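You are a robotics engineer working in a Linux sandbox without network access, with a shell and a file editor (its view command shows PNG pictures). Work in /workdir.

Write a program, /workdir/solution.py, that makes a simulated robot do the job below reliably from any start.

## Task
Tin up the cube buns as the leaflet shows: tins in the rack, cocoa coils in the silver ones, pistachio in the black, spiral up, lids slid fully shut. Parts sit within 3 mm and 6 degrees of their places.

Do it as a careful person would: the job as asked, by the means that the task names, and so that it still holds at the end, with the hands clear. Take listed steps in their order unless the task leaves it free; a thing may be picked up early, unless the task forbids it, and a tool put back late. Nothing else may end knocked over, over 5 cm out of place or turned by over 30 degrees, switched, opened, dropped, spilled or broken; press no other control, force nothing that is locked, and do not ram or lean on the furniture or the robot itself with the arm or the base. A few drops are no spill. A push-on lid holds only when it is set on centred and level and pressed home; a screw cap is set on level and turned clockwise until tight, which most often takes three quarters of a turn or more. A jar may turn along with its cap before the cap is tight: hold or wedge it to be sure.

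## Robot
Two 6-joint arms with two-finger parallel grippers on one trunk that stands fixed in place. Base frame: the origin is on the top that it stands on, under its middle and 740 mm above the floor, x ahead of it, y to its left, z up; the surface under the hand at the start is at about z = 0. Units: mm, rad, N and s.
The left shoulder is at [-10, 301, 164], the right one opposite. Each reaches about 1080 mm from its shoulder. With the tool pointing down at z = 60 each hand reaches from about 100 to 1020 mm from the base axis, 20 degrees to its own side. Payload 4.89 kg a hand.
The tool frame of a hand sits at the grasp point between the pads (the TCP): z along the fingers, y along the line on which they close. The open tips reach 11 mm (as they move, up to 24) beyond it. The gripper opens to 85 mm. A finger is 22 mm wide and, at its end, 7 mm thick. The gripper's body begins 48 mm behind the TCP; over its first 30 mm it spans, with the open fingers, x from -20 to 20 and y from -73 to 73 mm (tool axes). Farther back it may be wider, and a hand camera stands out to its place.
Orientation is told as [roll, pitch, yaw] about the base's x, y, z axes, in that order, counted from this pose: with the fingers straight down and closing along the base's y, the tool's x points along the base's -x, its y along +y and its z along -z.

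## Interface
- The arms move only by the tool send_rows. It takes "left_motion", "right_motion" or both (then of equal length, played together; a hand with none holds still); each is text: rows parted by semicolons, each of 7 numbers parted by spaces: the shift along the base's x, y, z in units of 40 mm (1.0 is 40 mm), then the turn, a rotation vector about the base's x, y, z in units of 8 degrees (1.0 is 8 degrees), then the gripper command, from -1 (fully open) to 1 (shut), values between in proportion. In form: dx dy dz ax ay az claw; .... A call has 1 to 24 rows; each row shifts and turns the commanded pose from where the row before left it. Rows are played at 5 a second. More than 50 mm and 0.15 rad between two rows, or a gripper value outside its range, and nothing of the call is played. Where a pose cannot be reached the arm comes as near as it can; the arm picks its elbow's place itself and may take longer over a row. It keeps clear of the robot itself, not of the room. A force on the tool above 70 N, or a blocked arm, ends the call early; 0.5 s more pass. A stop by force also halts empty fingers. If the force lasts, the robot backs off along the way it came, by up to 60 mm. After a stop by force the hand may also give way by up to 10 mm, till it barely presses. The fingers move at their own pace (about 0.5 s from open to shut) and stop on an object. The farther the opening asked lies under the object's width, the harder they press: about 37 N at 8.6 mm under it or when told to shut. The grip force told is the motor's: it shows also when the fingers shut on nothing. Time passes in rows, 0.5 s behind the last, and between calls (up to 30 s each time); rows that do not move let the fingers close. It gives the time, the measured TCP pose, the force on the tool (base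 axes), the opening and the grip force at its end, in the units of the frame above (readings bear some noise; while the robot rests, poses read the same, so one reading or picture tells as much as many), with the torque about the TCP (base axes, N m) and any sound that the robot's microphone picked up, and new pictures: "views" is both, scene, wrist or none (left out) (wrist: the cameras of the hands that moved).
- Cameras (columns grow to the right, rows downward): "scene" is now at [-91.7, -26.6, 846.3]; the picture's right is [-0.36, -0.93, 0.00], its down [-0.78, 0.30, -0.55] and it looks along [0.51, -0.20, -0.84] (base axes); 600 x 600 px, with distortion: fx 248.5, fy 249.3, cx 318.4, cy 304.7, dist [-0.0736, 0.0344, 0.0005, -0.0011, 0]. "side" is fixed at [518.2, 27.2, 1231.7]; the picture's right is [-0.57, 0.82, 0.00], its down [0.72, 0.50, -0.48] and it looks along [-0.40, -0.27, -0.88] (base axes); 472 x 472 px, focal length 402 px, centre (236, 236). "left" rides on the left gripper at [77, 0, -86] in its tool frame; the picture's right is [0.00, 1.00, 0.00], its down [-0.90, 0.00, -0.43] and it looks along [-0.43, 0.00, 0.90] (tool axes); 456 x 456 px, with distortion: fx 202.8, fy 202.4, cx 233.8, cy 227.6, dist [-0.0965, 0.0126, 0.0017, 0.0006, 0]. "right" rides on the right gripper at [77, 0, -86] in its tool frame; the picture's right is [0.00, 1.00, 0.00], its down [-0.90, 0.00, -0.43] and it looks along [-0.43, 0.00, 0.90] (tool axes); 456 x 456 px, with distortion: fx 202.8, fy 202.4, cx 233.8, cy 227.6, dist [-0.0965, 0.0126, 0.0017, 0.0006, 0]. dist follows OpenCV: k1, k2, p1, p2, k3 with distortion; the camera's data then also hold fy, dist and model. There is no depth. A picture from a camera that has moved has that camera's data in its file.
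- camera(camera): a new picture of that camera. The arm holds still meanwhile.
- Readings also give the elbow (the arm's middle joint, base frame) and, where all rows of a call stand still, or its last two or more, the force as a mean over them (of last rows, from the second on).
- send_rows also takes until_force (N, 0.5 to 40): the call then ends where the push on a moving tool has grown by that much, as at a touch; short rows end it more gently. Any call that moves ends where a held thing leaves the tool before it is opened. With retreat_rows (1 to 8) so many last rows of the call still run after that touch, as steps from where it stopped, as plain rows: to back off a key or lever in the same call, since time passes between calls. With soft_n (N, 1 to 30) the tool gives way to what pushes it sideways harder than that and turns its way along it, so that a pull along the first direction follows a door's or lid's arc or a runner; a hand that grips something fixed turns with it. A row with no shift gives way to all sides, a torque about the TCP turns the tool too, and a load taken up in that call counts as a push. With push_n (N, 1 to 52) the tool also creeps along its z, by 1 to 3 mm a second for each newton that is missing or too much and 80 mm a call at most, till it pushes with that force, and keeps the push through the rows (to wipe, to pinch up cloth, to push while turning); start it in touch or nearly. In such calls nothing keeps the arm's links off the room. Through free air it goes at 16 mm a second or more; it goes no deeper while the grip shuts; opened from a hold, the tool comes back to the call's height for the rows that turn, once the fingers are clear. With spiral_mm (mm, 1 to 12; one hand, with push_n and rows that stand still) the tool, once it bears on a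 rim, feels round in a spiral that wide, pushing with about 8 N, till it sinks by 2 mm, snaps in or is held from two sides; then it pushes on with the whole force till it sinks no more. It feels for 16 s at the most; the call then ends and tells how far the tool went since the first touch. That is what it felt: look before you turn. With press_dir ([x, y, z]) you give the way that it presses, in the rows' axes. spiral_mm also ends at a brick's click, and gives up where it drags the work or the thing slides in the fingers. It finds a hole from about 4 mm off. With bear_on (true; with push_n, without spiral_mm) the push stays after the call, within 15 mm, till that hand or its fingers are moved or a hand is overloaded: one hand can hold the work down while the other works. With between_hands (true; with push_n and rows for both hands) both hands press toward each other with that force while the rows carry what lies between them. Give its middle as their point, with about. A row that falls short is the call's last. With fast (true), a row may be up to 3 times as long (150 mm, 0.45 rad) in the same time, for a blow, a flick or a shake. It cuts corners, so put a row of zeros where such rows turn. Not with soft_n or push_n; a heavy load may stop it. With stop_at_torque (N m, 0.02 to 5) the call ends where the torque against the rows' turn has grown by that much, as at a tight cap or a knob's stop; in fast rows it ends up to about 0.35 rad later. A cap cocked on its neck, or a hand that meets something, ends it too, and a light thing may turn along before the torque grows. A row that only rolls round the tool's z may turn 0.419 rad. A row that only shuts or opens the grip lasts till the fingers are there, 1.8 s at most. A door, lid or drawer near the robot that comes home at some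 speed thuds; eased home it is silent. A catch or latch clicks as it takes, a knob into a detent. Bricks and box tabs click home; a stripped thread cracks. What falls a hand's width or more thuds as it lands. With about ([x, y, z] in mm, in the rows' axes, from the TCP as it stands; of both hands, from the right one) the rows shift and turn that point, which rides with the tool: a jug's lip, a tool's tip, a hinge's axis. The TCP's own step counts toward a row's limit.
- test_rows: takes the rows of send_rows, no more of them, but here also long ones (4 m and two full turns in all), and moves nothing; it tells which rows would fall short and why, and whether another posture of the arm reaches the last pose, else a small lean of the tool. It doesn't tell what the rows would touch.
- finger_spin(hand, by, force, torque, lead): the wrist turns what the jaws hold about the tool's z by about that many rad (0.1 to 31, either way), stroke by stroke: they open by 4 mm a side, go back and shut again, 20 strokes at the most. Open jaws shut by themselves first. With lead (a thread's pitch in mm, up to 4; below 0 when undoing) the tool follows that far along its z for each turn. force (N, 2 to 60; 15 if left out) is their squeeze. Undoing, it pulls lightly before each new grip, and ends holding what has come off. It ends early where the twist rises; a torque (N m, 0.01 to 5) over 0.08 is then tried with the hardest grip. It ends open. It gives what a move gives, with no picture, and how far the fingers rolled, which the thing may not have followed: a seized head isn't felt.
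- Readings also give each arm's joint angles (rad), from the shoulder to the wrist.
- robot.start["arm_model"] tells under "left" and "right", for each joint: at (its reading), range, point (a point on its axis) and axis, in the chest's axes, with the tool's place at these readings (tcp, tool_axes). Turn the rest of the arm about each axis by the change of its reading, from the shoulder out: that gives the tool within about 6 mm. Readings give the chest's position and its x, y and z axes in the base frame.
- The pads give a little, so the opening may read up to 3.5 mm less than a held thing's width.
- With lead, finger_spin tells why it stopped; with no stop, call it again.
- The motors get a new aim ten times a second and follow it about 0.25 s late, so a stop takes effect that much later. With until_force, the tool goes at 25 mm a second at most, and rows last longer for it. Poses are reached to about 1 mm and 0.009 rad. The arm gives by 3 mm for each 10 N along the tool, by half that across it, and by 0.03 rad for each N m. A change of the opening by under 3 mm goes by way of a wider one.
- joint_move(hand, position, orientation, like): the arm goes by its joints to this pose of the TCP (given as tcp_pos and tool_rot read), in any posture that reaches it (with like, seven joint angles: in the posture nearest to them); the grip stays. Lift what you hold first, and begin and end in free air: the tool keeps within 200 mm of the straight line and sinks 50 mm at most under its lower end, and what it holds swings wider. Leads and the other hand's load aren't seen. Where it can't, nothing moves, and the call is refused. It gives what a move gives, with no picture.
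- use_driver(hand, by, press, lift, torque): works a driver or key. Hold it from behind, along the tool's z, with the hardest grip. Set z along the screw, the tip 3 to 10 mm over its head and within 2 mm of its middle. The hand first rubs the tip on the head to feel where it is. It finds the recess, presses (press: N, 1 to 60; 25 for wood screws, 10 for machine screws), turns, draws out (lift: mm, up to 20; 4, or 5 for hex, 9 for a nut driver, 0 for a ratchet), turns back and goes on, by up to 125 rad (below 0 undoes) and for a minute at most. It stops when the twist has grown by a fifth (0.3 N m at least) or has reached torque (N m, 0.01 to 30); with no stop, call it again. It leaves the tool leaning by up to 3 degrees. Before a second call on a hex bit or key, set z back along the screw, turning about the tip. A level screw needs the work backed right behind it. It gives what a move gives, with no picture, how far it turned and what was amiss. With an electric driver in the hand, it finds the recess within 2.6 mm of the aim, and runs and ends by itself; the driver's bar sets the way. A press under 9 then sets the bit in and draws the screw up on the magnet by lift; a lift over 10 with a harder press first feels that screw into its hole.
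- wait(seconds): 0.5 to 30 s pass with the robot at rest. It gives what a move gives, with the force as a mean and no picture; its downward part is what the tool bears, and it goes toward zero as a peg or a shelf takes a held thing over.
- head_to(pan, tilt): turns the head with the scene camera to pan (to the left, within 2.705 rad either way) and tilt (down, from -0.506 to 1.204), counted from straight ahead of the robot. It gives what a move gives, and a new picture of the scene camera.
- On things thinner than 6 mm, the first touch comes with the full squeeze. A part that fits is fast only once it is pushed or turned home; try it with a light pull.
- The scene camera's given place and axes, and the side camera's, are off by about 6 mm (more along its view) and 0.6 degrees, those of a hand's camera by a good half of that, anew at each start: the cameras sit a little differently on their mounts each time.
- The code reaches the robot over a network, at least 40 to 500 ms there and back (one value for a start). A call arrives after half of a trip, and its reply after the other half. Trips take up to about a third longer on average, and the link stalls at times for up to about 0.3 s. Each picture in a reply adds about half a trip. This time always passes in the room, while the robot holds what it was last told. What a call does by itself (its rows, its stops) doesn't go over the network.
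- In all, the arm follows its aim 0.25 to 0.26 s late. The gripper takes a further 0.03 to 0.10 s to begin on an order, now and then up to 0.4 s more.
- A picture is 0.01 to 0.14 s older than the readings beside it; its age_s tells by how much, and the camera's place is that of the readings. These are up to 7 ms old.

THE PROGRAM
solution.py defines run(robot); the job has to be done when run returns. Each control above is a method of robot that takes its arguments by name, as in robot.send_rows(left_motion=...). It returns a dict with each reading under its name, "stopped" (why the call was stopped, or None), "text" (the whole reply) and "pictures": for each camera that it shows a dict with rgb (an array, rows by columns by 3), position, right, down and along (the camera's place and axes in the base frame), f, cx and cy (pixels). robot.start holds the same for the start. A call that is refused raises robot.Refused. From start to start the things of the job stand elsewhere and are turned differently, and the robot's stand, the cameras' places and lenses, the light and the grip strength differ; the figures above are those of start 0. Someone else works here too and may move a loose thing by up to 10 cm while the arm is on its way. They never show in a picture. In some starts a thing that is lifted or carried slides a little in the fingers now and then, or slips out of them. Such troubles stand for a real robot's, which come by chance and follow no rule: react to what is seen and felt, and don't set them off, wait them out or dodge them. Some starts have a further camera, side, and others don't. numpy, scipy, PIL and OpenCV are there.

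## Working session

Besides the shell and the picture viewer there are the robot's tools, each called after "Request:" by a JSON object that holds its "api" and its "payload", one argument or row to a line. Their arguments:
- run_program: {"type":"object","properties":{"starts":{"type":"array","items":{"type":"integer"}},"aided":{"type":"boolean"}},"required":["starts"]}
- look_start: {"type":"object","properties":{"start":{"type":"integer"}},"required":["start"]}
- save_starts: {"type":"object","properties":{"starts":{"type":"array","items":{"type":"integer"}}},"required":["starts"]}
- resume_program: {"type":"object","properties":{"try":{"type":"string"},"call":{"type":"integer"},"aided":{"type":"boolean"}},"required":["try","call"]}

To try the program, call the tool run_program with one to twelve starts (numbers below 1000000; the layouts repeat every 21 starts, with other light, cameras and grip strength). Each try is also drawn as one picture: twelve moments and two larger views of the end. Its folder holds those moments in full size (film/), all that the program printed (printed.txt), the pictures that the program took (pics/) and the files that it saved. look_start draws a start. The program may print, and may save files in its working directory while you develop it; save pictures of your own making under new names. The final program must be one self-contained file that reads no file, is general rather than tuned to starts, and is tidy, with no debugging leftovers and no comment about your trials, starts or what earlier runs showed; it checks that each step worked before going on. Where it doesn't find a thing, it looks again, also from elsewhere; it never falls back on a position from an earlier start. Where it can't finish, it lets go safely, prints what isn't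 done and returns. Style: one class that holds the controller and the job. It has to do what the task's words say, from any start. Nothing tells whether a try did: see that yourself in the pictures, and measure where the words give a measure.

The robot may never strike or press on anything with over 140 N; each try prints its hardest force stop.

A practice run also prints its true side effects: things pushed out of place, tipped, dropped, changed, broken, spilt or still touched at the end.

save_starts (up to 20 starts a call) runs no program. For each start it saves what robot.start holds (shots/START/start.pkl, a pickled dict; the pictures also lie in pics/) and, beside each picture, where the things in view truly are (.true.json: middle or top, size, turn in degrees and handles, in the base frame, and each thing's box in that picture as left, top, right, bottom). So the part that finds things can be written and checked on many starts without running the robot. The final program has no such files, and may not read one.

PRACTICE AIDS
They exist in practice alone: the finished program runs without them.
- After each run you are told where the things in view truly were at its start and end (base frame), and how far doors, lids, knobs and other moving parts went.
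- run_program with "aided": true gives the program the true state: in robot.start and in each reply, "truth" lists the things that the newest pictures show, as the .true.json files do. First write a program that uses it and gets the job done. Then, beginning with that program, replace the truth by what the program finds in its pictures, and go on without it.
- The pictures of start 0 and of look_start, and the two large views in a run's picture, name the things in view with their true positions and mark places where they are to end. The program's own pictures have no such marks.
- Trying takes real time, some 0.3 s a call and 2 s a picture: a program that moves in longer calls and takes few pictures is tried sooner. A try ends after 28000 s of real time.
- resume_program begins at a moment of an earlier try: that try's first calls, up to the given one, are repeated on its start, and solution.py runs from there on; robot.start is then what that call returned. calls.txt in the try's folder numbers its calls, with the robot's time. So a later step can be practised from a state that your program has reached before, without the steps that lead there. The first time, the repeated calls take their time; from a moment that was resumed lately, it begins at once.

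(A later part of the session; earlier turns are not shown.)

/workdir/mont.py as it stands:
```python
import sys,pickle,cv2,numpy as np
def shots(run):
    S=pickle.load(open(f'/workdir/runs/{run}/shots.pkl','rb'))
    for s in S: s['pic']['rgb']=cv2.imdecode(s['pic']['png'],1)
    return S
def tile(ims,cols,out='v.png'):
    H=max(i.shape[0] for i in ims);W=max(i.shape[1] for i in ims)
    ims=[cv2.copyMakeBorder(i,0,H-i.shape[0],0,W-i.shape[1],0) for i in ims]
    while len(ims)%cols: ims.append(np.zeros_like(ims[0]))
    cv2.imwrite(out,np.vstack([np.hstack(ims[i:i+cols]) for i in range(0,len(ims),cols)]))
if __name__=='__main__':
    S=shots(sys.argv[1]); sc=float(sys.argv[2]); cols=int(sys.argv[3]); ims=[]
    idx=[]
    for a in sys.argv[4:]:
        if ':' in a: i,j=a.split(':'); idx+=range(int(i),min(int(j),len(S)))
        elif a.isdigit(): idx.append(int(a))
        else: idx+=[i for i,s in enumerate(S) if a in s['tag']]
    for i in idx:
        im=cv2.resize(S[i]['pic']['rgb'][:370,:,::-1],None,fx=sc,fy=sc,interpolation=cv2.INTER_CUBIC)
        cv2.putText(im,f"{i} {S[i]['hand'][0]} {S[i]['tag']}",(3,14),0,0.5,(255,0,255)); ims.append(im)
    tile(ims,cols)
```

```bash
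cd /workdir && wc -l buns.py dev.py off.py && cat buns.py
```

```text
 1165 buns.py
   75 dev.py
   53 off.py
 1293 total
"""Tin up the cube buns: four tins into the rack, a dough coil into each, and a lid slid onto each.

All things are found by fitting edge models to the pictures of the hand cameras, which are
calibrated on the rack first. Poses are 4 x 4 matrices in the base frame, in mm; angles are in degrees.
"""
from itertools import product
from types import SimpleNamespace as Record

import cv2
import numpy as np
from scipy.ndimage import maximum_filter, maximum_filter1d, uniform_filter1d
from scipy.spatial.transform import Rotation


def at(x=0.0, y=0.0, z=0.0, yaw=0.0):
    c, s = np.cos(np.radians(yaw)), np.sin(np.radians(yaw))
    return np.array([[c, -s, 0, x], [s, c, 0, y], [0, 0, 1, z], [0, 0, 0, 1.0]])


def turned(x=0.0, y=0.0, z=0.0):
    pose = np.eye(4)
    pose[:3, :3] = cv2.Rodrigues(np.radians([x, y, z]).astype(float))[0]
    return pose


def at_height(pose, z):
    return at(z=z - pose[2, 3]) @ pose


def apply(pose, points):
    return np.asarray(points) @ pose[:3, :3].T + pose[:3, 3]


def inverse(pose):
    return np.linalg.inv(pose)


def size(vectors):
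    return np.linalg.norm(vectors, axis=-1)


def wrap(angle, period=360.0):
    return (angle + period / 2) % period - period / 2


def split(pose):
    """Lean (a level rotation vector) and yaw of a pose."""
    x, y, z = pose[:3, 2]
    towards = np.arctan2(y, x)
    lean = np.degrees(np.arctan2(np.hypot(x, y), z)) * np.array([-np.sin(towards), np.cos(towards), 0])
    flat = turned(*-lean) @ pose
    return lean, np.degrees(np.arctan2(flat[1, 0], flat[0, 0]))


def tilt(pose):
    return np.degrees(np.arccos(np.clip(pose[2, 2], -1, 1)))


def change(start, end):
    """Shift and rotation vector from one pose to another."""
    return end[:3, 3] - start[:3, 3], Rotation.from_matrix(end[:3, :3] @ start[:3, :3].T).as_rotvec(degrees=True)


def about(point, turn):
    return at(*point) @ turn @ at(*-np.asarray(point))


def corners(*boxes):
    return np.array([corner for box in boxes for corner in product(*zip(*box))], float)


def ring(z, *quadrant, x=0.0, y=0.0):
    """Closed level outline, mirrored from the corners of one quadrant."""
    half = list(quadrant) + [(-a, b) for a, b in quadrant[::-1]]
    return [(x + a, y + b, z) for a, b in half + [(-a, -b) for a, b in half] + half[:1]]


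def pieces(step, *lines):
    """Middles and half lengths of the short pieces that make up some polylines."""
    found = []
    for line in map(np.array, lines):
        for a, b in zip(line, line[1:]):
            count = int(round(size(b - a) / step))
            found += [(a + (b - a) * (k + 0.5) / count, (b - a) / count / 2) for k in range(count)]
    return np.array(found).transpose(1, 0, 2)


def walls(inner, outer, low, high, x=0.0, y=0.0):
    sides = ((inner, outer), (-outer, -inner))
    return ([((x + a, y - outer, low), (x + b, y + outer, high)) for a, b in sides]
            + [((x - outer, y + a, low), (x + outer, y + b, high)) for a, b in sides])


# The robot
HANDS = ("left", "right")
SIDE = {"left": 1, "right": -1}
DOWN = np.diag([-1.0, 1.0, -1.0, 1.0])
UP = np.array([0, 0, 1.0])
OPEN = 85.0
WRIST, WRIST_LINK, WRIST_OFFSET, WRIST_RADIUS = 242.0, 100.0, 133.0, 62.0
SURVEY = ((270, 720, 30), (450, 600, 0), (450, 380, 0), (450, 130, 0), (430, -120, 0), (330, -330, 0), (210, -130, 0), (210, 110, 0))
RACK_VIEWS = ((-90, 40, 90), (90, 40, 90), (60, 9, 0), (-60, 9, 180), (0, -10, 40), (0, -10, 140))
ABOVE_ALL = 310.0

# The things. Sort 0 is silver or cocoa, sort 1 is black or pistachio; the slots take them in turn.
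KINDS = ("tin", "coil", "lid")
SLOTS = [at(x, 9, 3) for x in (-132, -44, 44, 132)]
RIM, FLOOR, LID_FOOT, LID_START = 56.0, 4.0, 51.0, -49.0
COIL_RADIUS, COIL_HEIGHT, COIL_SHOULDER, SPIRAL_PITCH, SPIRAL_HEIGHT = 21.2, 27.1, 4.2, 9.3, 25.2
MIDDLE = {"tin": (0, 0, 28), "coil": (0, 0, 13.5), "lid": (0, -4, 4), "rack": (0, 0, 12), "leaflet": (0, 0, 0)}
EDGES = {
    "tin": pieces(9, ring(56.1, (32, 20.3), (27, 27.7)), ring(56.1, (25.5, 23.5), (23.5, 25.5)), ring(5, (24.4, 24.4)),
                  ring(1.5, (27.9, 25.5), (25.5, 27.9)), *([(x, y, 3), (x, y, 51)] for x in (-27, 27) for y in (-27, 27))),
    "lid": pieces(8, ring(6.8, (34.9, 29), y=-2.5), [(-34.9, 26.5, 6.8), (-34.9, 31.8, 9.2), (34.9, 31.8, 9.2), (34.9, 26.5, 6.8)],
                  *([(x, -31.5, 0), (x, 23, 0)] for x in (-34.8, 34.8)), [(-16, -28.5, 7.6), (16, -28.5, 7.6)],
                  *([(-16, y, 7), (-16, y, 24.7), (16, y, 24.7), (16, y, 7)] for y in (-31.2, -28.7))),
    "rack": pieces(14, ring(3.3, (179.5, 46.5)), *(ring(z, (a, b), (b, a), x=slot[0, 3], y=slot[1, 3]) for slot in SLOTS
                                                   for z, a, b in ((28.3, 31.1, 27), (3.3, 29.15, 26)))),
    "leaflet": pieces(25, ring(0, (210, 148.5), y=148.5)),
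}
OPAQUE = {
    "tin": walls(25.8, 27.8, 1, 56) + [((-27, -27, 1), (27, 27, 4)), ((26, -22, 54), (32, 22, 56)), ((-32, -22, 54), (-26, 22, 56))],
    "coil": [((-19, -10, 0), (19, 10, 26)), ((-10, -19, 0), (10, 19, 26)), ((-15, -15, 0), (15, 15, 26))],
    "lid": [((-35, -31.5, 5), (35, 27, 6.8)), ((-16, -31.5, 5), (16, -28.5, 25)),
            ((33, -31.5, 0), (35, 23, 6)), ((-35, -31.5, 0), (-33, 23, 6))],
    "rack": [box for slot in SLOTS for box in walls(29.2, 31.1, 3, 28, *slot[:2, 3])],
}
BULK = {
    "tin": [((-32, -28, 0), (32, 28, 56))],
    "coil": [((-21, -9, 0), (21, 9, 27)), ((-9, -21, 0), (9, 21, 27)), ((-16, -16, 0), (16, 16, 27))],
    "lid": [((-35, -31.5, 0), (35, 31.5, 9)), ((-16, -31.5, 0), (16, -28.5, 25))],
    "rack": [((-180, -47, 0), (180, 47, 3)), ((-164, -23, 0), (164, 41, 29))],
    "leaflet": [((-210, 0, -150), (210, 297, 0))],
    "pole": [((-50, -48, 0), (48, 48, 55)), ((-110, -27, 92), (73, 27, 112)), ((-60, -25, 0), (15, 25, 500))],
    "base": [((-72, -45, 0), (72, 45, 60)), ((-45, -72, 0), (45, 72, 60)), ((-56, -56, 0), (56, 56, 230))],
}
# The ways in which a thing can lie, the usual one first, each with the turns about the vertical to try.
RESTS = {
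    "tin": [(at(), np.arange(0, 180, 7.5)), (turned(x=180), np.arange(0, 180, 7.5)),
            (turned(x=90), np.arange(0, 360, 7.5)), (turned(y=86), np.arange(0, 360, 7.5))],
    "coil": [(at(), [0]), (turned(x=90), np.arange(0, 180, 12))],
    "lid": [(at(), np.arange(0, 360, 7.5)), (turned(x=194), np.arange(0, 360, 7.5)), (turned(x=90), np.arange(0, 360, 7.5))],
    "rack": [(at(), np.arange(-120, -60, 1.5))],
    "leaflet": [(turned(x=63.1), np.arange(-110, -70, 1.0))],
}

# Fitting: the spread allowed along and about three axes, and the score of a believable fit.
FIXED, SLIDING, SHIFTING, FREE = (0,) * 6, (20, 20, 0, 0, 0, 20), (20, 20, 20, 0, 0, 0), (20, 20, 10, 10, 10, 20)
IN_FINGERS, MOUNT_PLAY = (6, 1, 6, 0, 8, 0.5), (3, 3, 6, 0.4, 0.4, 0.4)
GOOD = 0.62
CELL = 2.5


def edges(kind, eye):
    """Edge pieces of a thing seen from a point in its own frame."""
    if kind != "coil":
        return EDGES[kind]
    spread = np.arccos(min(1, COIL_RADIUS / (size(eye[:2]) + 1e-6)))
    angle = np.arctan2(eye[1], eye[0]) + np.r_[spread, -spread, (np.arange(24) + 0.5) * np.pi / 12]
    flanks, out = np.split(np.stack([np.cos(angle), np.sin(angle), 0 * angle], 1), [2])
    found = [(flank * COIL_RADIUS + UP * z, UP * 3.2) for flank in flanks for z in (7, 13.5, 20) if spread > 0.9]
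    for sign, z in ((-1, COIL_SHOULDER), (1, COIL_HEIGHT - COIL_SHOULDER)):
        rise = -np.arctan((out @ eye - COIL_RADIUS) / (eye[2] - z + 1e-6))[:, None]
        middle = out * (COIL_RADIUS - COIL_SHOULDER * (1 - np.cos(rise))) + UP * (z + COIL_SHOULDER * np.sin(rise))
        keep = sign * rise[:, 0] > 0
        found += zip(middle[keep], 2.7 * np.cross(UP, out)[keep])
    return np.array(found).transpose(1, 0, 2)


def grounded(kind, pose):
    """The pose, raised or lowered till the thing touches the table."""
    return pose if kind == "leaflet" else at(z=-apply(pose, corners(*BULK[kind]))[:, 2].min()) @ pose


def centre(thing):
    return apply(thing.pose, MIDDLE[thing.kind])


def tip_reach(gap):
    return np.interp(gap, [0, 15, 34, 43, 56, 70, 85], [24, 24.6, 23.1, 22.3, 19.9, 16, 10.9])


def finger_boxes(gap):
    """What hides the view of a hand's camera, in the tool frame."""
    tip = tip_reach(gap)
    return [((-22, -75, -75), (22, 75, -54))] + [
        np.sort([(-wide, side * (gap / 2 + inner), tip - far), (wide, side * (gap / 2 + outer), tip - near)], axis=0)
        for side in (-1, 1) for near, far, wide, inner, outer in ((-1, 38, 11.5, 0.5, 9), (20, 55, 13, 6, 19), (48, 75, 19, 4, 34))]


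def hand_points(gap):
    """Points on the outside of the fingers, the gripper and its camera, in the tool frame."""
    tip = tip_reach(gap)
    fingers = [(x * wide, y * (gap / 2 + thick), tip - back) for x in (-1, 0, 1) for y in (-1, 1)
               for back, wide, thick in ((0, 11, 0), (0, 11, 8), (18, 11, 10), (34, 11, 17), (46, 18, 31), (70, 20, 33))]
    body = [(x, y, z) for x, y, _ in ring(0, (42, 17), (17, 42))[1:] for z in (-75, -130, -190)]
    return np.r_[fingers, body, corners(((60, -25, -115), (100, 25, -72)))]


class Baker:
    """Moves the arms, finds the things and does the job. A step that fails raises RuntimeError."""

    def __init__(self, robot):
        self.robot = robot
        self.read = robot.start
        chest = np.array(robot.start["chest position"][:2])
        self.base = {hand: chest + robot.start["arm_model"][hand]["point"][0][:2] for hand in HANDS}
        self.aim = {hand: self.tool(hand) for hand in HANDS}
        self.gap = {hand: OPEN for hand in HANDS}
        self.parked = {hand: False for hand in HANDS}
        self.rig = {hand: inverse(self.frame(robot.start["pictures"][hand])) @ self.tool(hand) for hand in HANDS}
        self.mount = {hand: at() for hand in HANDS}
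        self.sharpness = {hand: 0.55 for hand in HANDS}
        self.hand = HANDS[0]
        self.things = [Record(kind="pole", pose=at(), slot=None)] + [Record(kind="base", pose=at(*self.base[h]), slot=None) for h in HANDS]
        self.rack = None
        self.spots = []
        self.spoiled = []
        self.safe_x = 400.0

    # ---------------------------------------------------------------- Moving

    def tool(self, hand):
        pose = at(*self.read[hand + "_tcp_pos"])
        pose[:3, :3] = Rotation.from_euler("xyz", self.read[hand + "_tool_rot"]).as_matrix()
        return pose @ DOWN

    def width(self):
        return self.read[self.hand + "_gripper_width"]

    def bearing(self, hand, pose):
        """Direction of the arm and distance of its wrist from its base."""
        x, y = apply(pose, (0, 0, -WRIST))[:2] - self.base[hand]
        radius = np.hypot(x, y)
        return np.degrees(np.arctan2(y, x) + SIDE[hand] * np.arcsin(min(1, WRIST_OFFSET / radius))), radius

    def roll(self, hand, pose):
        return wrap(split(pose @ DOWN)[1] - self.bearing(hand, pose)[0])

    def posed(self, place, lean=(0, 0, 0), roll=0.0):
        pose = at(*place) @ turned(*lean)
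        return pose @ at(yaw=self.bearing(self.hand, pose @ DOWN)[0] + roll) @ DOWN

    def rows(self, path, step, turn):
        rows, claw = [], 1 - 2 * self.gap[self.hand] / OPEN
        for start, end in zip([self.aim[self.hand]] + path, path):
            shift, spin = change(start, end)
            count = int(max(1, np.ceil(size(shift) / step), np.ceil(size(spin) / turn)))
            rows += [" ".join(f"{value:.5f}" for value in (*shift / count / 40, *spin / count / 8, claw))] * count
        return rows

    def follow(self, *path, gap=None, step=48.0, rest=0, **guard):
        """Move the working hand through the poses; returns why the move ended early, if it did."""
        hand, path = self.hand, list(path) or [self.aim[self.hand]]
        if gap is not None:
            self.gap[hand] = float(np.clip(gap, 0, OPEN))
        rows = self.rows(path + path[-1:] * rest, step, 8.3)
        self.parked[hand] = False
        for first in range(0, len(rows), 24):
            self.read = self.robot.send_rows(**{hand + "_motion": ";".join(rows[first:first + 24])}, **guard)
            why = self.read["stopped"] or next((key for key in self.read if "out of reach" in key), None)
            if why or "push_n" in guard:
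                self.aim[hand] = self.tool(hand)
                return why
        shift, spin = change(path[-1], self.tool(hand))
        trust = 1.0 if size(shift) > 12 else 0.25
        self.aim[hand] = at(*shift * trust) @ about(path[-1][:3, 3], turned(*spin * trust)) @ path[-1]
        return "the hand fell short" if size(shift) > 12 else None

    def go(self, *path, **how):
        why = self.follow(*path, **how)
        if why:
            raise RuntimeError(why)

    def shift(self, x=0.0, y=0.0, z=0.0, **how):
        return self.follow(at(x, y, z) @ self.aim[self.hand], **how)

    def settle(self, goal, within=0.8):
        """Bring the measured pose, not just the aim, to the goal; a touch ends it."""
        why = self.follow(goal, until_force=7)
        for _ in range(4):
            miss = change(self.tool(self.hand), goal)[0]
            if why or size(miss) < within:
                break
            why = self.shift(*0.7 * miss, until_force=7)
        return why

    def track(self, start, end):
        """Way-points in the plane that bend round the arms' bases and the camera's pole."""
        along = np.linspace(0, size(end - start), int(size(end - start) / 10) + 2)
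        points = np.linspace(start, end, len(along))
        for middle, radius in [(self.base[h], 300 if h == self.hand else 220) for h in HANDS] + [(np.zeros(2), 190)]:
            far = size(points - middle) + 1e-6
            wanted = np.minimum(radius, np.minimum(far[0] + along, far[-1] + along[-1] - along))
            points = middle + (points - middle) * (np.maximum(far, wanted) / far)[:, None]
        return points

    def route(self, goal, height, start=None):
        """Poses up to the height, across in front of the leaflets and down to the goal."""
        hand = self.hand
        start = self.aim[hand] if start is None else start
        first, last = (at_height(pose, max(height, pose[2, 3])) for pose in (start, goal))
        a, b = (at(x=min(0, self.safe_x - pose[0, 3]) * (pose[2, 3] < ABOVE_ALL - 10)) @ pose for pose in (first, last))
        path = [first, a]
        if size(change(first, last)[0]) < 130 and size(change(first, last)[1]) < 20:
            path = [first]
        else:
            points = self.track(a[:2, 3], b[:2, 3])
            along = np.r_[0, np.cumsum(size(np.diff(points, axis=0)) + 1e-6)]
            leans, rolls = [split(pose @ DOWN)[0] for pose in (a, b)], [self.roll(hand, pose) for pose in (a, b)]
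            swing = np.hypot(rolls[1] - rolls[0] + self.bearing(hand, b)[0] - self.bearing(hand, a)[0], size(leans[1] - leans[0]))
            for t in np.linspace(0, 1, int(max(along[-1] / 44, swing / 7.5)) + 2)[1:]:
                place = [np.interp(t * along[-1], along, points[:, k]) for k in (0, 1)] + [a[2, 3] + t * (b[2, 3] - a[2, 3])]
< truncated lines 319-887 >
...eturn None

    def open_slots(self, kind):
        """Slots that wait for a part of this kind."""
        earlier = KINDS[:KINDS.index(kind)]
        return [slot for slot in range(4) if not self.filling(kind, slot) and all(self.filling(other, slot) for other in earlier)]

    def choose(self, kind):
        """The easiest next step with a part of this kind; one that lies on the rack comes first."""
        loose = [part for part in self.parts(kind) if part.slot is None
                 and any(part.sort in (None, slot % 2) for slot in self.open_slots(kind))]
        for parts in ([part for part in loose if centre(part)[2] > 45], loose):
            upright, known = [part for part in parts if tilt(part.pose) < 30], {}
            direct = [plan for part in upright for plan in self.direct_plans(part, known)]
            plan = (self.first_reachable([plan for plan in direct if plan.cost < 130])
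                    or self.first_reachable([plan for plan in direct if plan.cost >= 130]
                                            + [plan for part in upright for plan in self.relay_plans(part, known)])
                    or self.first_reachable([plan for part in parts if tilt(part.pose) >= 30 for plan in self.righting_plans(part)]))
            if plan:
                return plan
        return None

    # ---------------------------------------------------------------- Handling

    def inspect(self, plan):
        """Look at the part closely from two places and end over it; returns whether it is where it was thought to be."""
        part, high = plan.part, max(self.high(plan), plan.pick[2, 3] + 60)
        hover = at_height(plan.pick, high)
        ahead = at(yaw=split(hover @ DOWN)[1])
        shifts = [apply(ahead, shift) for shift in ((80, 0, 10), (30, 70, 10), (30, -70, 10), (-50, 0, 20), (0, 45, 20), (0, -45, 20))]
        views = self.look_from([at(*shift) @ hover for shift in shifts], high, 1)
        self.travel(hover, high, gap=OPEN)
        views.append(self.look())
        return self.locate(part, views) > GOOD and self.fit([part], views[-1:], FIXED, 1) > 0.8 * GOOD

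    def runner(self, lid):
        """The tin on whose flanges a lid lies, if there is one."""
        for tin in self.parts("tin"):
            local = inverse(tin.pose) @ lid.pose
            if tin.slot is not None and (abs(local[:3, 3] - (0, -20, LID_FOOT)) < (8, 38, 9)).all() and size(change(at(), local)[1]) < 15:
                return tin
        return None

    def holding(self, plan):
        return self.gap[self.hand] < plan.grip.width and abs(self.width() - plan.grip.width) < plan.grip.play + 1 and self.width() > 0.8

    def grasp(self, plan):
        """Take hold of a part from above and lift it."""
        part, grip = plan.part, plan.grip
        plan.pick = part.pose @ grip.pose
        self.go(at_height(plan.pick, max(plan.pick[2, 3] + 30, self.aim[self.hand][2, 3] - 25)), gap=grip.wide, rest=1)
        why = self.settle(plan.pick, 1.5)
        if why and size(change(self.tool(self.hand), plan.pick)[0]) > 4:
            raise RuntimeError(why)
        self.go(gap=grip.width - 6 if part.kind == "coil" else 0, rest=1)
        if not self.holding(plan):
            self.go(gap=grip.wide, rest=1)
            raise RuntimeError("the fingers did not close on the part")
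        tin = part.kind == "lid" and self.runner(part)
        if tin:
            back = LID_START - 12 - (inverse(tin.pose) @ part.pose)[1, 3]
            self.go(at(*back * tin.pose[:3, 1]) @ self.aim[self.hand], step=4, until_force=12)
        self.go(at_height(self.aim[self.hand], max(self.high(plan), plan.pick[2, 3] + 30)), step=25)

    def check_hold(self, plan):
        """See how the part sits in the fingers by now, and that the rack is still in its place."""
        part, view = plan.part, self.look()
        guesses = [view.tool @ at(x, 0, z) @ turned(y=turn) @ plan.held
                   for x, z, turn in ((0, 0, 0), (5, 0, 0), (-5, 0, 0), (0, 5, 0), (0, 0, 7), (0, 0, -7))]
        if part.kind == "coil":
            self.fit_best(part, guesses[:4], [view], (6, 1, 6, 0, 0, 0), axes=view.tool)
            self.orient(part, [view])
            score = self.fit([part], [view], (6, 1, 6, 0, 0, 0), 2, axes=view.tool)
        else:
            score = self.fit_best(part, guesses, [view], IN_FINGERS, axes=view.tool)
        held = inverse(view.tool) @ part.pose
        turn = size(change(inverse(plan.grip.pose), held)[1])
        if not self.holding(plan) or score < 0.8 * GOOD or turn > 18:
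            raise RuntimeError("the part has slipped")
        if part.kind == "coil" and turn < 6:
            held = about(apply(held, MIDDLE["coil"]), turned(*change(held, inverse(plan.grip.pose))[1])) @ held
        plan.held = held
        if not self.follow_rack([view], 1.5):
            self.rack.lost = True
            raise RuntimeError("the rack has moved")

    def aim_at(self, plan, y=0.0, z=0.0):
        """Tool pose that brings the held part to its seat, or this far from it."""
        return self.seat(plan.part.kind, plan.slot) @ at(0, y, z, plan.spin) @ inverse(plan.held)

    def release(self, plan, rise=50):
        self.go(gap=plan.grip.width + 10, rest=1)
        self.go(at(z=rise) @ self.aim[self.hand])

    def put_down(self, plan, place):
        """Lower the held part onto the table with the tool in this pose, and let go."""
        self.travel(at(z=25) @ place, self.high(plan))
        self.follow(at(z=8) @ place, until_force=4)
        self.follow(at(z=-8) @ place, step=2, until_force=3)
        self.release(plan)

    def insert_tin(self, plan):
        self.travel(at_height(self.aim_at(plan), self.high(plan)), self.high(plan))
        for _ in range(3):
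            self.check_hold(plan)
            self.go(self.aim_at(plan, z=58))
            self.settle(self.aim_at(plan, z=33))
            self.follow(self.aim_at(plan, z=-4), until_force=6)
            if self.tool(self.hand)[2, 3] < self.aim_at(plan, z=8)[2, 3]:
                return self.release(plan, 70)
            self.go(at_height(self.aim[self.hand], self.high(plan)))
        raise RuntimeError("the tin does not go into its pocket")

    def insert_coil(self, plan):
        """The fingers don't fit in beside the coil: they stop over the rim and ease open till it slides down."""
        self.travel(at_height(self.aim_at(plan), self.high(plan)), self.high(plan))
        for _ in range(3):
            self.check_hold(plan)
            low = self.aim_at(plan)
            low = at(z=self.filling("tin", plan.slot).pose[2, 3] + RIM + 2 - apply(low, hand_points(plan.grip.width))[:, 2].min()) @ low
            self.settle(at(z=20) @ low)
            self.settle(low)
            if self.tool(self.hand)[2, 3] < low[2, 3] + 4:
                for slack in (-1.2, -0.5, 1):
                    self.follow(gap=plan.grip.width + slack, rest=3)
                    if self.read[self.hand + "_grip_force"] < 0.6:
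                        break
                    self.follow(gap=plan.grip.width - 6, rest=1)
                return self.release(plan)
            self.go(at_height(self.aim[self.hand], self.high(plan)))
        raise RuntimeError("the coil does not go into its tin")

    def insert_lid(self, plan):
        """Lay the lid's lip on the near ends of the flanges and slide it along them to its stop."""
        self.travel(at_height(self.aim_at(plan, y=20), self.high(plan)), self.high(plan))
        self.go(self.aim_at(plan, 20, 20), self.aim_at(plan, z=16), until_force=6)
        for _ in range(3):
            self.check_hold(plan)
            self.settle(self.aim_at(plan, z=4), 0.6)
            touched = self.shift(z=-9, step=1, until_force=2.5)
            z = self.tool(self.hand)[2, 3] - self.aim_at(plan)[2, 3] + 0.3
            if touched and abs(z) < 4:
                jammed = any(self.follow(self.aim_at(plan, y, z), step=4, until_force=6) for y in (20, 44))
                if not jammed:
                    self.follow(self.aim_at(plan, 52.5, z), step=1.5, until_force=9)
                    return self.release(plan)
            if not self.holding(plan):
                break
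            self.follow(self.aim_at(plan, -8, z), step=4, until_force=12)
            self.go(self.aim_at(plan, -8, 16), self.aim_at(plan, z=16), until_force=8)
        raise RuntimeError("the lid does not slide on")

    def verify(self, part, slot):
        """Look at a part that was put into a slot and note whether it sits there; returns whether it was seen."""
        kind = part.kind
        self.forget(part)
        seat = self.rack.pose @ SLOTS[slot]
        offsets = ((77, 0), (25, 0), (60, 35), (60, -35)) if kind == "coil" else ((10, 0), (100, 0), (50, 60), (50, -60))
        views = self.look_round(seat[:3, 3], 140, offsets, 2)
        self.things.append(part)
        part.slot, part.pose = slot, seat if kind == "tin" else self.filling("tin", slot).pose @ at(z=FLOOR if kind == "coil" else LID_FOOT)
        self.follow_rack(views)
        part.slot, tin = None, self.filling("tin", slot)
        if kind == "coil":
            self.fit([tin], views, (2, 2, 0, 0, 0, 1), 2)
            part.pose = tin.pose @ at(z=FLOOR)
            offsets = [offset for clear, offset in self.spirals(part, part.pose, views) if clear > 0.55]
            if not offsets:
                return False
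            top = part.pose = part.pose @ at(*np.mean(offsets, 0))
            self.fit([part], views, (1, 1, 0, 0, 0, 0), 1.5)
            part.pose, part.slot = (part.pose + top) / 2, slot
            return True
        seat = self.rack.pose @ SLOTS[slot] if kind == "tin" else tin.pose @ at(z=LID_FOOT)
        guesses = [seat] + [seat @ at(0, y, z) for y, z in product((-5, 0, 5), (0, 4.5)) if kind == "lid" and (y or z)]
        score = self.fit_best(part, guesses, views, (4, 4, 3, 3, 3, 3))
        (x, y, z), turn = change(at(), inverse(seat) @ part.pose)
        if score > GOOD and abs(z) < 2.2 and size(turn) < 4.5 and abs(x) < 2.5 and (abs(y) < 2.5 if kind == "tin" else -1.2 < y < 3.5):
            part.pose, part.slot = seat @ at(x, y, 0, turn[2]), slot
        return score > GOOD

    def nudge(self, coil):
        """Drag a coil to the middle of its tin with the shut fingertips on its top."""
        tin = self.filling("tin", coil.slot)
        off = (coil.pose - tin.pose)[:2, 3]
        top = at(*off / 2) @ tin.pose @ at(z=FLOOR + COIL_HEIGHT)
        grips = [Record(pose=at(0, 0, COIL_HEIGHT + 2 * abs(lean) / 15, yaw) @ DOWN @ turned(y=lean) @ at(z=-tip_reach(0)), cost=3 * abs(lean))
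                 for yaw, lean in product(range(0, 360, 90), (0, -15, 15))]
        poses = [top @ at(z=-COIL_HEIGHT) @ grip.pose for grip in grips]
        plans = [Record(part=coil, hand=hand, grip=grip, pick=pose, place=pose,
                        cost=grip.cost + self.strain(hand, pose, 0, [tin, coil]) + 40 * (hand != self.hand)
                        + size(change(self.aim[hand], pose)[1]) / 20) for hand, (grip, pose) in product(HANDS, zip(grips, poses))]
        plan = self.first_reachable([plan for plan in plans if np.isfinite(plan.cost)])
        if not plan:
            raise RuntimeError("the coil can't be reached in its tin")
        self.travel(at(z=45) @ plan.pick, 110, gap=0, rest=2)
        self.settle(at(z=6) @ plan.pick, 1.5)
        self.shift(z=-11, step=10, until_force=3)
        self.follow(push_n=4, rest=3)
        self.shift(*-off, step=0.7, push_n=4, rest=1)
        self.go(at(z=70) @ self.aim[self.hand])

    def carry_out(self, plan):
        """Do one step; returns whether the part's place is known afterwards."""
        part, before = plan.part, plan.part.pose
        if not self.inspect(plan):
            return False
        shift, turn = change(before, part.pose)
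        if size(shift) > 8 or size(turn) > 15:
            return True
        self.grasp(plan)
        if plan.slot is None:
            self.put_down(plan, plan.place)
            part.pose = plan.goal
            return False
        getattr(self, "insert_" + part.kind)(plan)
        for attempt in range(5):
            if not self.verify(part, plan.slot):
                return False
            if part.kind != "coil" or attempt == 4 or size((part.pose - self.filling("tin", plan.slot).pose)[:2, 3]) < 1.7:
                return True
            self.nudge(part)

    def back_out(self, plan):
        """After a failed step: put back what is still in the hand, and rise. Returns where the part may be."""
        where = self.tool(self.hand)[:3, 3]
        if self.holding(plan):
            try:
                self.put_down(plan, plan.pick)
            except RuntimeError:
                if self.holding(plan):
                    self.shift(z=-self.aim[self.hand][2, 3], until_force=4)
            where = self.tool(self.hand)[:3, 3]
        if self.gap[self.hand] < plan.grip.width and self.width() > 1:
            self.follow(gap=plan.grip.width + 10, rest=1)
        self.follow(at_height(self.aim[self.hand], max(140, where[2])))
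        return where

    def fill(self, kind):
        """Put a part of this kind into every slot that waits for one."""
        searches = 0
        for _ in range(24):
            if not self.open_slots(kind):
                return
            plan = self.choose(kind)
            if not plan:
                searches += 1
                if searches > 2:
                    return
                for part in self.parts(kind):
                    if part.slot is None:
                        self.forget(part)
                self.seek(kind, centre(self.rack))
                continue
            try:
                if self.carry_out(plan):
                    continue
                where = centre(plan.part)
            except RuntimeError as trouble:
                print(f"{kind}: {trouble}")
                if "left the tool" not in str(trouble):
                    self.spoiled += [(plan.hand, plan.pick), (plan.hand, plan.place)]
                where = self.back_out(plan)
            self.forget(plan.part)
            if getattr(self.rack, "lost", False):
                self.rack.lost = not self.find_rack(self.survey(self.hand))
            self.seek(kind, where)

    def work(self):
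        try:
            for self.hand in HANDS:
                self.follow(at_height(self.aim[self.hand], ABOVE_ALL + 40))
            self.explore()
            for kind in KINDS:
                self.fill(kind)
        except (RuntimeError, self.robot.Refused) as trouble:
            print(f"Stopped: {trouble}")
        self.follow(at_height(self.aim[self.hand], max(180, self.aim[self.hand][2, 3])), gap=OPEN)
        undone = [f"{kind} {slot + 1}" for kind in KINDS for slot in range(4) if not self.filling(kind, slot)]
        print("Not in place: " + ", ".join(undone) if undone else "All four buns are tinned up.")


def run(robot):
    Baker(robot).work()
```

```bash
cd /workdir && cat dev.py off.py; ls; ls runs
```

```text
"""Logging wrapper for development runs."""
import sys; sys.path.insert(0,'/workdir')
import importlib.util, pickle, time, traceback, shutil, os
from buns import *
import buns
cv2.setNumThreads(1)
np.set_printoptions(suppress=True,precision=1,linewidth=200)
NAME={'tin':'cube tin','coil':'dough coil','lid':'sliding lid','rack':'tin rack','leaflet':'leaflet'}
def P(p): return f"({p[0,3]:.1f},{p[1,3]:.1f},{p[2,3]:.1f} y{split(p)[1]:.0f} t{tilt(p):.0f})"
class Proxy:
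    def __init__(s,robot,dev): s.r=robot; s.d=dev; s.start=robot.start; s.Refused=robot.Refused
    def __getattr__(s,k): return getattr(s.r,k)
    def camera(s,camera):
        r=s.r.camera(camera=camera); p=dict(r['pictures'][camera]); p['png']=cv2.imencode('.png',p.pop('rgb'))[1]
        s.d.truth=r.get('truth',[])
        st=[f.name for f in traceback.extract_stack() if f.filename.endswith('buns.py')]
        tag=next((n for n in st[::-1] if n not in('look','look_from','look_round')),'')
        pickle.dump(dict(tag=tag,hand=camera,pic=p,truth=s.d.truth,read={k:v for k,v in s.d.read.items() if k not in('pictures','text','truth')},
            things=[dict(vars(t)) for t in s.d.things],mount=dict(s.d.mount),sharp=dict(s.d.sharpness),rig=s.d.rig),s.d.sf); s.d.sf.flush()
        s.d.n+=1
        return r
class Dev(Baker):
    n=0; truth=[]; depth=0; lastfit=0
    def __init__(s,robot):
        s.f=open('log.txt','w'); s.sf=open('shots.pkl','wb'); super().__init__(Proxy(robot,s))
    def log(s,*a): print(f"{s.read.get('time',0):.0f} #{s.n}",*a,file=s.f,flush=True)
    def err(s,part):
        c=[t for t in s.truth if NAME[part.kind] in t['name']]
        if not c: return ''
        m=apply(part.pose,(0,0,{'tin':28,'coil':13.7,'lid':12.7,'rack':15}[part.kind]))
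        t=min(c,key=lambda t:size(m-t['centre'])); return f"ERR{m-t['centre']} tilt{t['tilt']}"
    def fit(s,*a,**k):
        s.lastfit=super().fit(*a,**k); return s.lastfit
    def fit_best(s,*a,**k):
        s.lastfit=super().fit_best(*a,**k); return s.lastfit
    def follow(s,*a,**k):
        why=super().follow(*a,**k)
        if why:
            st=[f.name for f in traceback.extract_stack() if f.filename.endswith('buns.py')]
            s.log('    stop',st[-2:],why[:60],s.tool(s.hand)[:3,3],'F',np.array(s.read[s.hand+'_contact_force']),'w',s.width(),[v for k,v in s.read.items() if 'out of reach' in k])
        return why
    def explore(s):
        super().explore()
        s.log('EXPLORED sharp',s.sharpness,'mount',[np.r_[change(at(),m)] for m in s.mount.values()],'safe_x',round(s.safe_x),'spots',len(s.spots),'leaflets',[P(t.pose) for t in s.parts('leaflet')],'rack',P(s.rack.pose),'cpu',round(time.process_time()))
    def discover(s,kind,*a,**k):
        old=s.parts(kind); t0=time.process_time(); super().discover(kind,*a,**k)
        s.log('  discover',kind,[f"{P(p.pose)} s{p.sort} q{p.score:.2f} l{p.light:.1f} {s.err(p) if len(old)>2 else ''}" for p in s.parts(kind) if not any(p is o for o in old)],'cpu',round(time.process_time()-t0,1))
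    def choose(s,kind):
        t0=time.process_time(); p=super().choose(kind)
        if p: s.log('PLAN',kind,P(p.part.pose),'->',p.slot if p.slot is not None else P(p.goal),p.hand,'lean %.0f/%.0f'%(tilt(p.pick@DOWN),tilt(p.place@DOWN)),'w',p.grip.width,'cost',round(p.cost),'cpu',round(time.process_time()-t0,1))
        else: s.log('NO PLAN',kind)
        return p
    def locate(s,*a,**k):
        s.lastloc=super().locate(*a,**k); return s.lastloc
    def inspect(s,plan):
        b=plan.part.pose; r=super().inspect(plan); s.log('  inspect' if r else '  INSPECT FAILED',f'{s.lastloc:.2f} {s.lastfit:.2f}',P(plan.part.pose),change(b,plan.part.pose)[0],s.err(plan.part)); return r
    def follow_rack(s,views,within=0.0):
        s.pre=s.lastfit; b=s.rack.pose; s.lastfit=-1; r=super().follow_rack(views,within); s.rk=f"rack q{s.lastfit:.2f} {change(b,s.rack.pose)[0][:2]}"; return r
    def check_hold(s,plan):
        s.rk=''; s.pre=None
        try: super().check_hold(plan)
        finally:
            d=change(inverse(plan.grip.pose),inverse(s.tool(s.hand))@plan.part.pose)
            s.log('  hold q%.2f'%(s.pre or s.lastfit),*d,'w',s.width(),s.rk,s.err(plan.part))
    def verify(s,part,slot):
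        r=super().verify(part,slot); ref=s.rack.pose@SLOTS[slot] if part.kind=='tin' else s.filling('tin',slot).pose
        s.log('  verify' if r and part.slot is not None else '  VERIFY FAILED',part.kind,r,'q%.2f'%s.lastfit,*change(at(),inverse(ref)@part.pose),s.rk,s.err(part)); return r
    def nudge(s,coil): s.log('  nudge'); return super().nudge(coil)
    def seek(s,kind,point): s.log('SEEK',kind,point); return super().seek(kind,point)
    def back_out(s,plan): s.log('BACK OUT holding',s.holding(plan),sys.exc_info()[1]); return super().back_out(plan)
    def work(s):
        try: super().work()
        except Exception: s.log(traceback.format_exc()); raise
        finally: s.log('END cpu',round(time.process_time()))
def run(robot): Dev(robot).work()
import sys,pickle,json,time,glob
from buns import *
import buns
from mont import tile
from dev import P,NAME
np.set_printoptions(suppress=True,precision=2,linewidth=190)
CAM=at(77,0,-86); CAM[:3,:3]=np.array([[0,1,0],[-0.9023,0,-0.4311],[-0.4311,0,0.9023]]).T
def load(run):
    S=[]; f=open(f'/workdir/runs/{run}/shots.pkl','rb')
    try:
        while 1: S.append(pickle.load(f))
    except EOFError: pass
    return S[0] if isinstance(S[0],list) else S
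class Fake:
    Refused=ValueError
    def __init__(s,n=0): s.start=pickle.load(open(f'/workdir/shots/{n}/start.pkl','rb'))
    def camera(s,camera): return dict(pictures={camera:s.pic})
    def test_rows(s,**k): return dict(text='')
def baker(shot=None,n=0):
    e=Baker(Fake(n)); e.rig={h:inverse(CAM) for h in HANDS}
    if shot and 'mount' in shot:
        e.mount=dict(shot['mount']); e.sharpness=dict(shot['sharp']); e.rig=shot['rig']; e.things=[Record(**t) for t in shot['things']]
        e.rack=(e.parts('rack')+[None])[0]
    return e
def mkview(e,s):
    p=dict(s['pic']); p['rgb']=cv2.imdecode(p['png'],1); e.robot.pic=p; e.hand=s['hand']
    e.read=dict(e.read); e.read[e.hand+'_gripper_width']=s['read'].get(e.hand+'_gripper_width',85)
    v=e.look(); v.tag=s['tag']; v.truth=s.get('truth') or s['read'].get('truth'); v.rgb=p['rgb']; return v
def draw(e,v,things,sc=2,crop=None,gamma=1,text=''):
    im=v.rgb[:,:,::-1].copy()
    if gamma!=1: im=(255*(im/255.)**gamma).astype(np.uint8)
    o=np.zeros(2)
    if crop:
        c=e.pixels(v,centre(things[0])); o=np.clip(c-crop,0,456-2*crop).astype(int); im=im[o[1]:o[1]+2*crop,o[0]:o[0]+2*crop]
    else: im=im[:370]
    im=cv2.resize(im,None,fx=sc,fy=sc,interpolation=cv2.INTER_CUBIC)
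    for t in things:
        if t.kind not in MIDDLE: continue
        m,h=e.visible(t,v)
        for a,b in zip(m-h*.5,m+h*.5):
            q=(e.pixels(v,np.array([a,b]))-o+.5)*sc-.5
            cv2.line(im,tuple((q[0]*16).astype(int)),tuple((q[1]*16).astype(int)),(255,80,0),1,cv2.LINE_AA,4)
    cv2.putText(im,text,(3,14),0,.5,(255,0,255))
    return im
if __name__=='__main__':
    S=load(sys.argv[1]); sc=float(sys.argv[2]); cols=int(sys.argv[3]); idx=[]; ims=[]
    for a in sys.argv[4:]:
        if ':' in a: i,j=a.split(':'); idx+=range(int(i),min(int(j),len(S)))
        elif a.isdigit(): idx.append(int(a))
        else: idx+=[i for i,s in enumerate(S) if a in s['tag']]
    for i in idx:
        e=baker(S[min(i+1,len(S)-1)]); ims.append(draw(e,mkview(e,S[i]),[] if 'plain' in sys.argv else e.things,sc,text=f"{i} {S[i]['hand'][0]} {S[i]['tag']}"))
    tile(ims,cols)
__pycache__
aided.py
buns.py
cal.pkl
cal0.npy
cal0r.npy
dev.py
devlib.py
dims.py
job.py
lay1.png
lay2.png
layouts.py
mont.py
motion.py
off.py
old
pics
runs
shots
show.py
sight.py
solution.py
spiral_c.npy
spiral_p.npy
start0
t1.py
t10.py
t11.py
t12.py
t2.py
t3.py
t4.py
t5.py
t6.py
t7.py
t8.py
t9.py
tab.py
v.png
v2.png
v3.png
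vis.py
002_start1
004_start0
005_start0
006_start0
007_start0
008_start0
009_start0
010_start0
010_start8
011_start0
011_start1
011_start11
011_start8
012_start16
012_start21
012_start3
013_start2
014_start23
014_start24
014_start25
014_start26
014_start28
014_start30
014_start31
014_start33
014_start35
014_start36
014_start38
014_start39
015_start30
```

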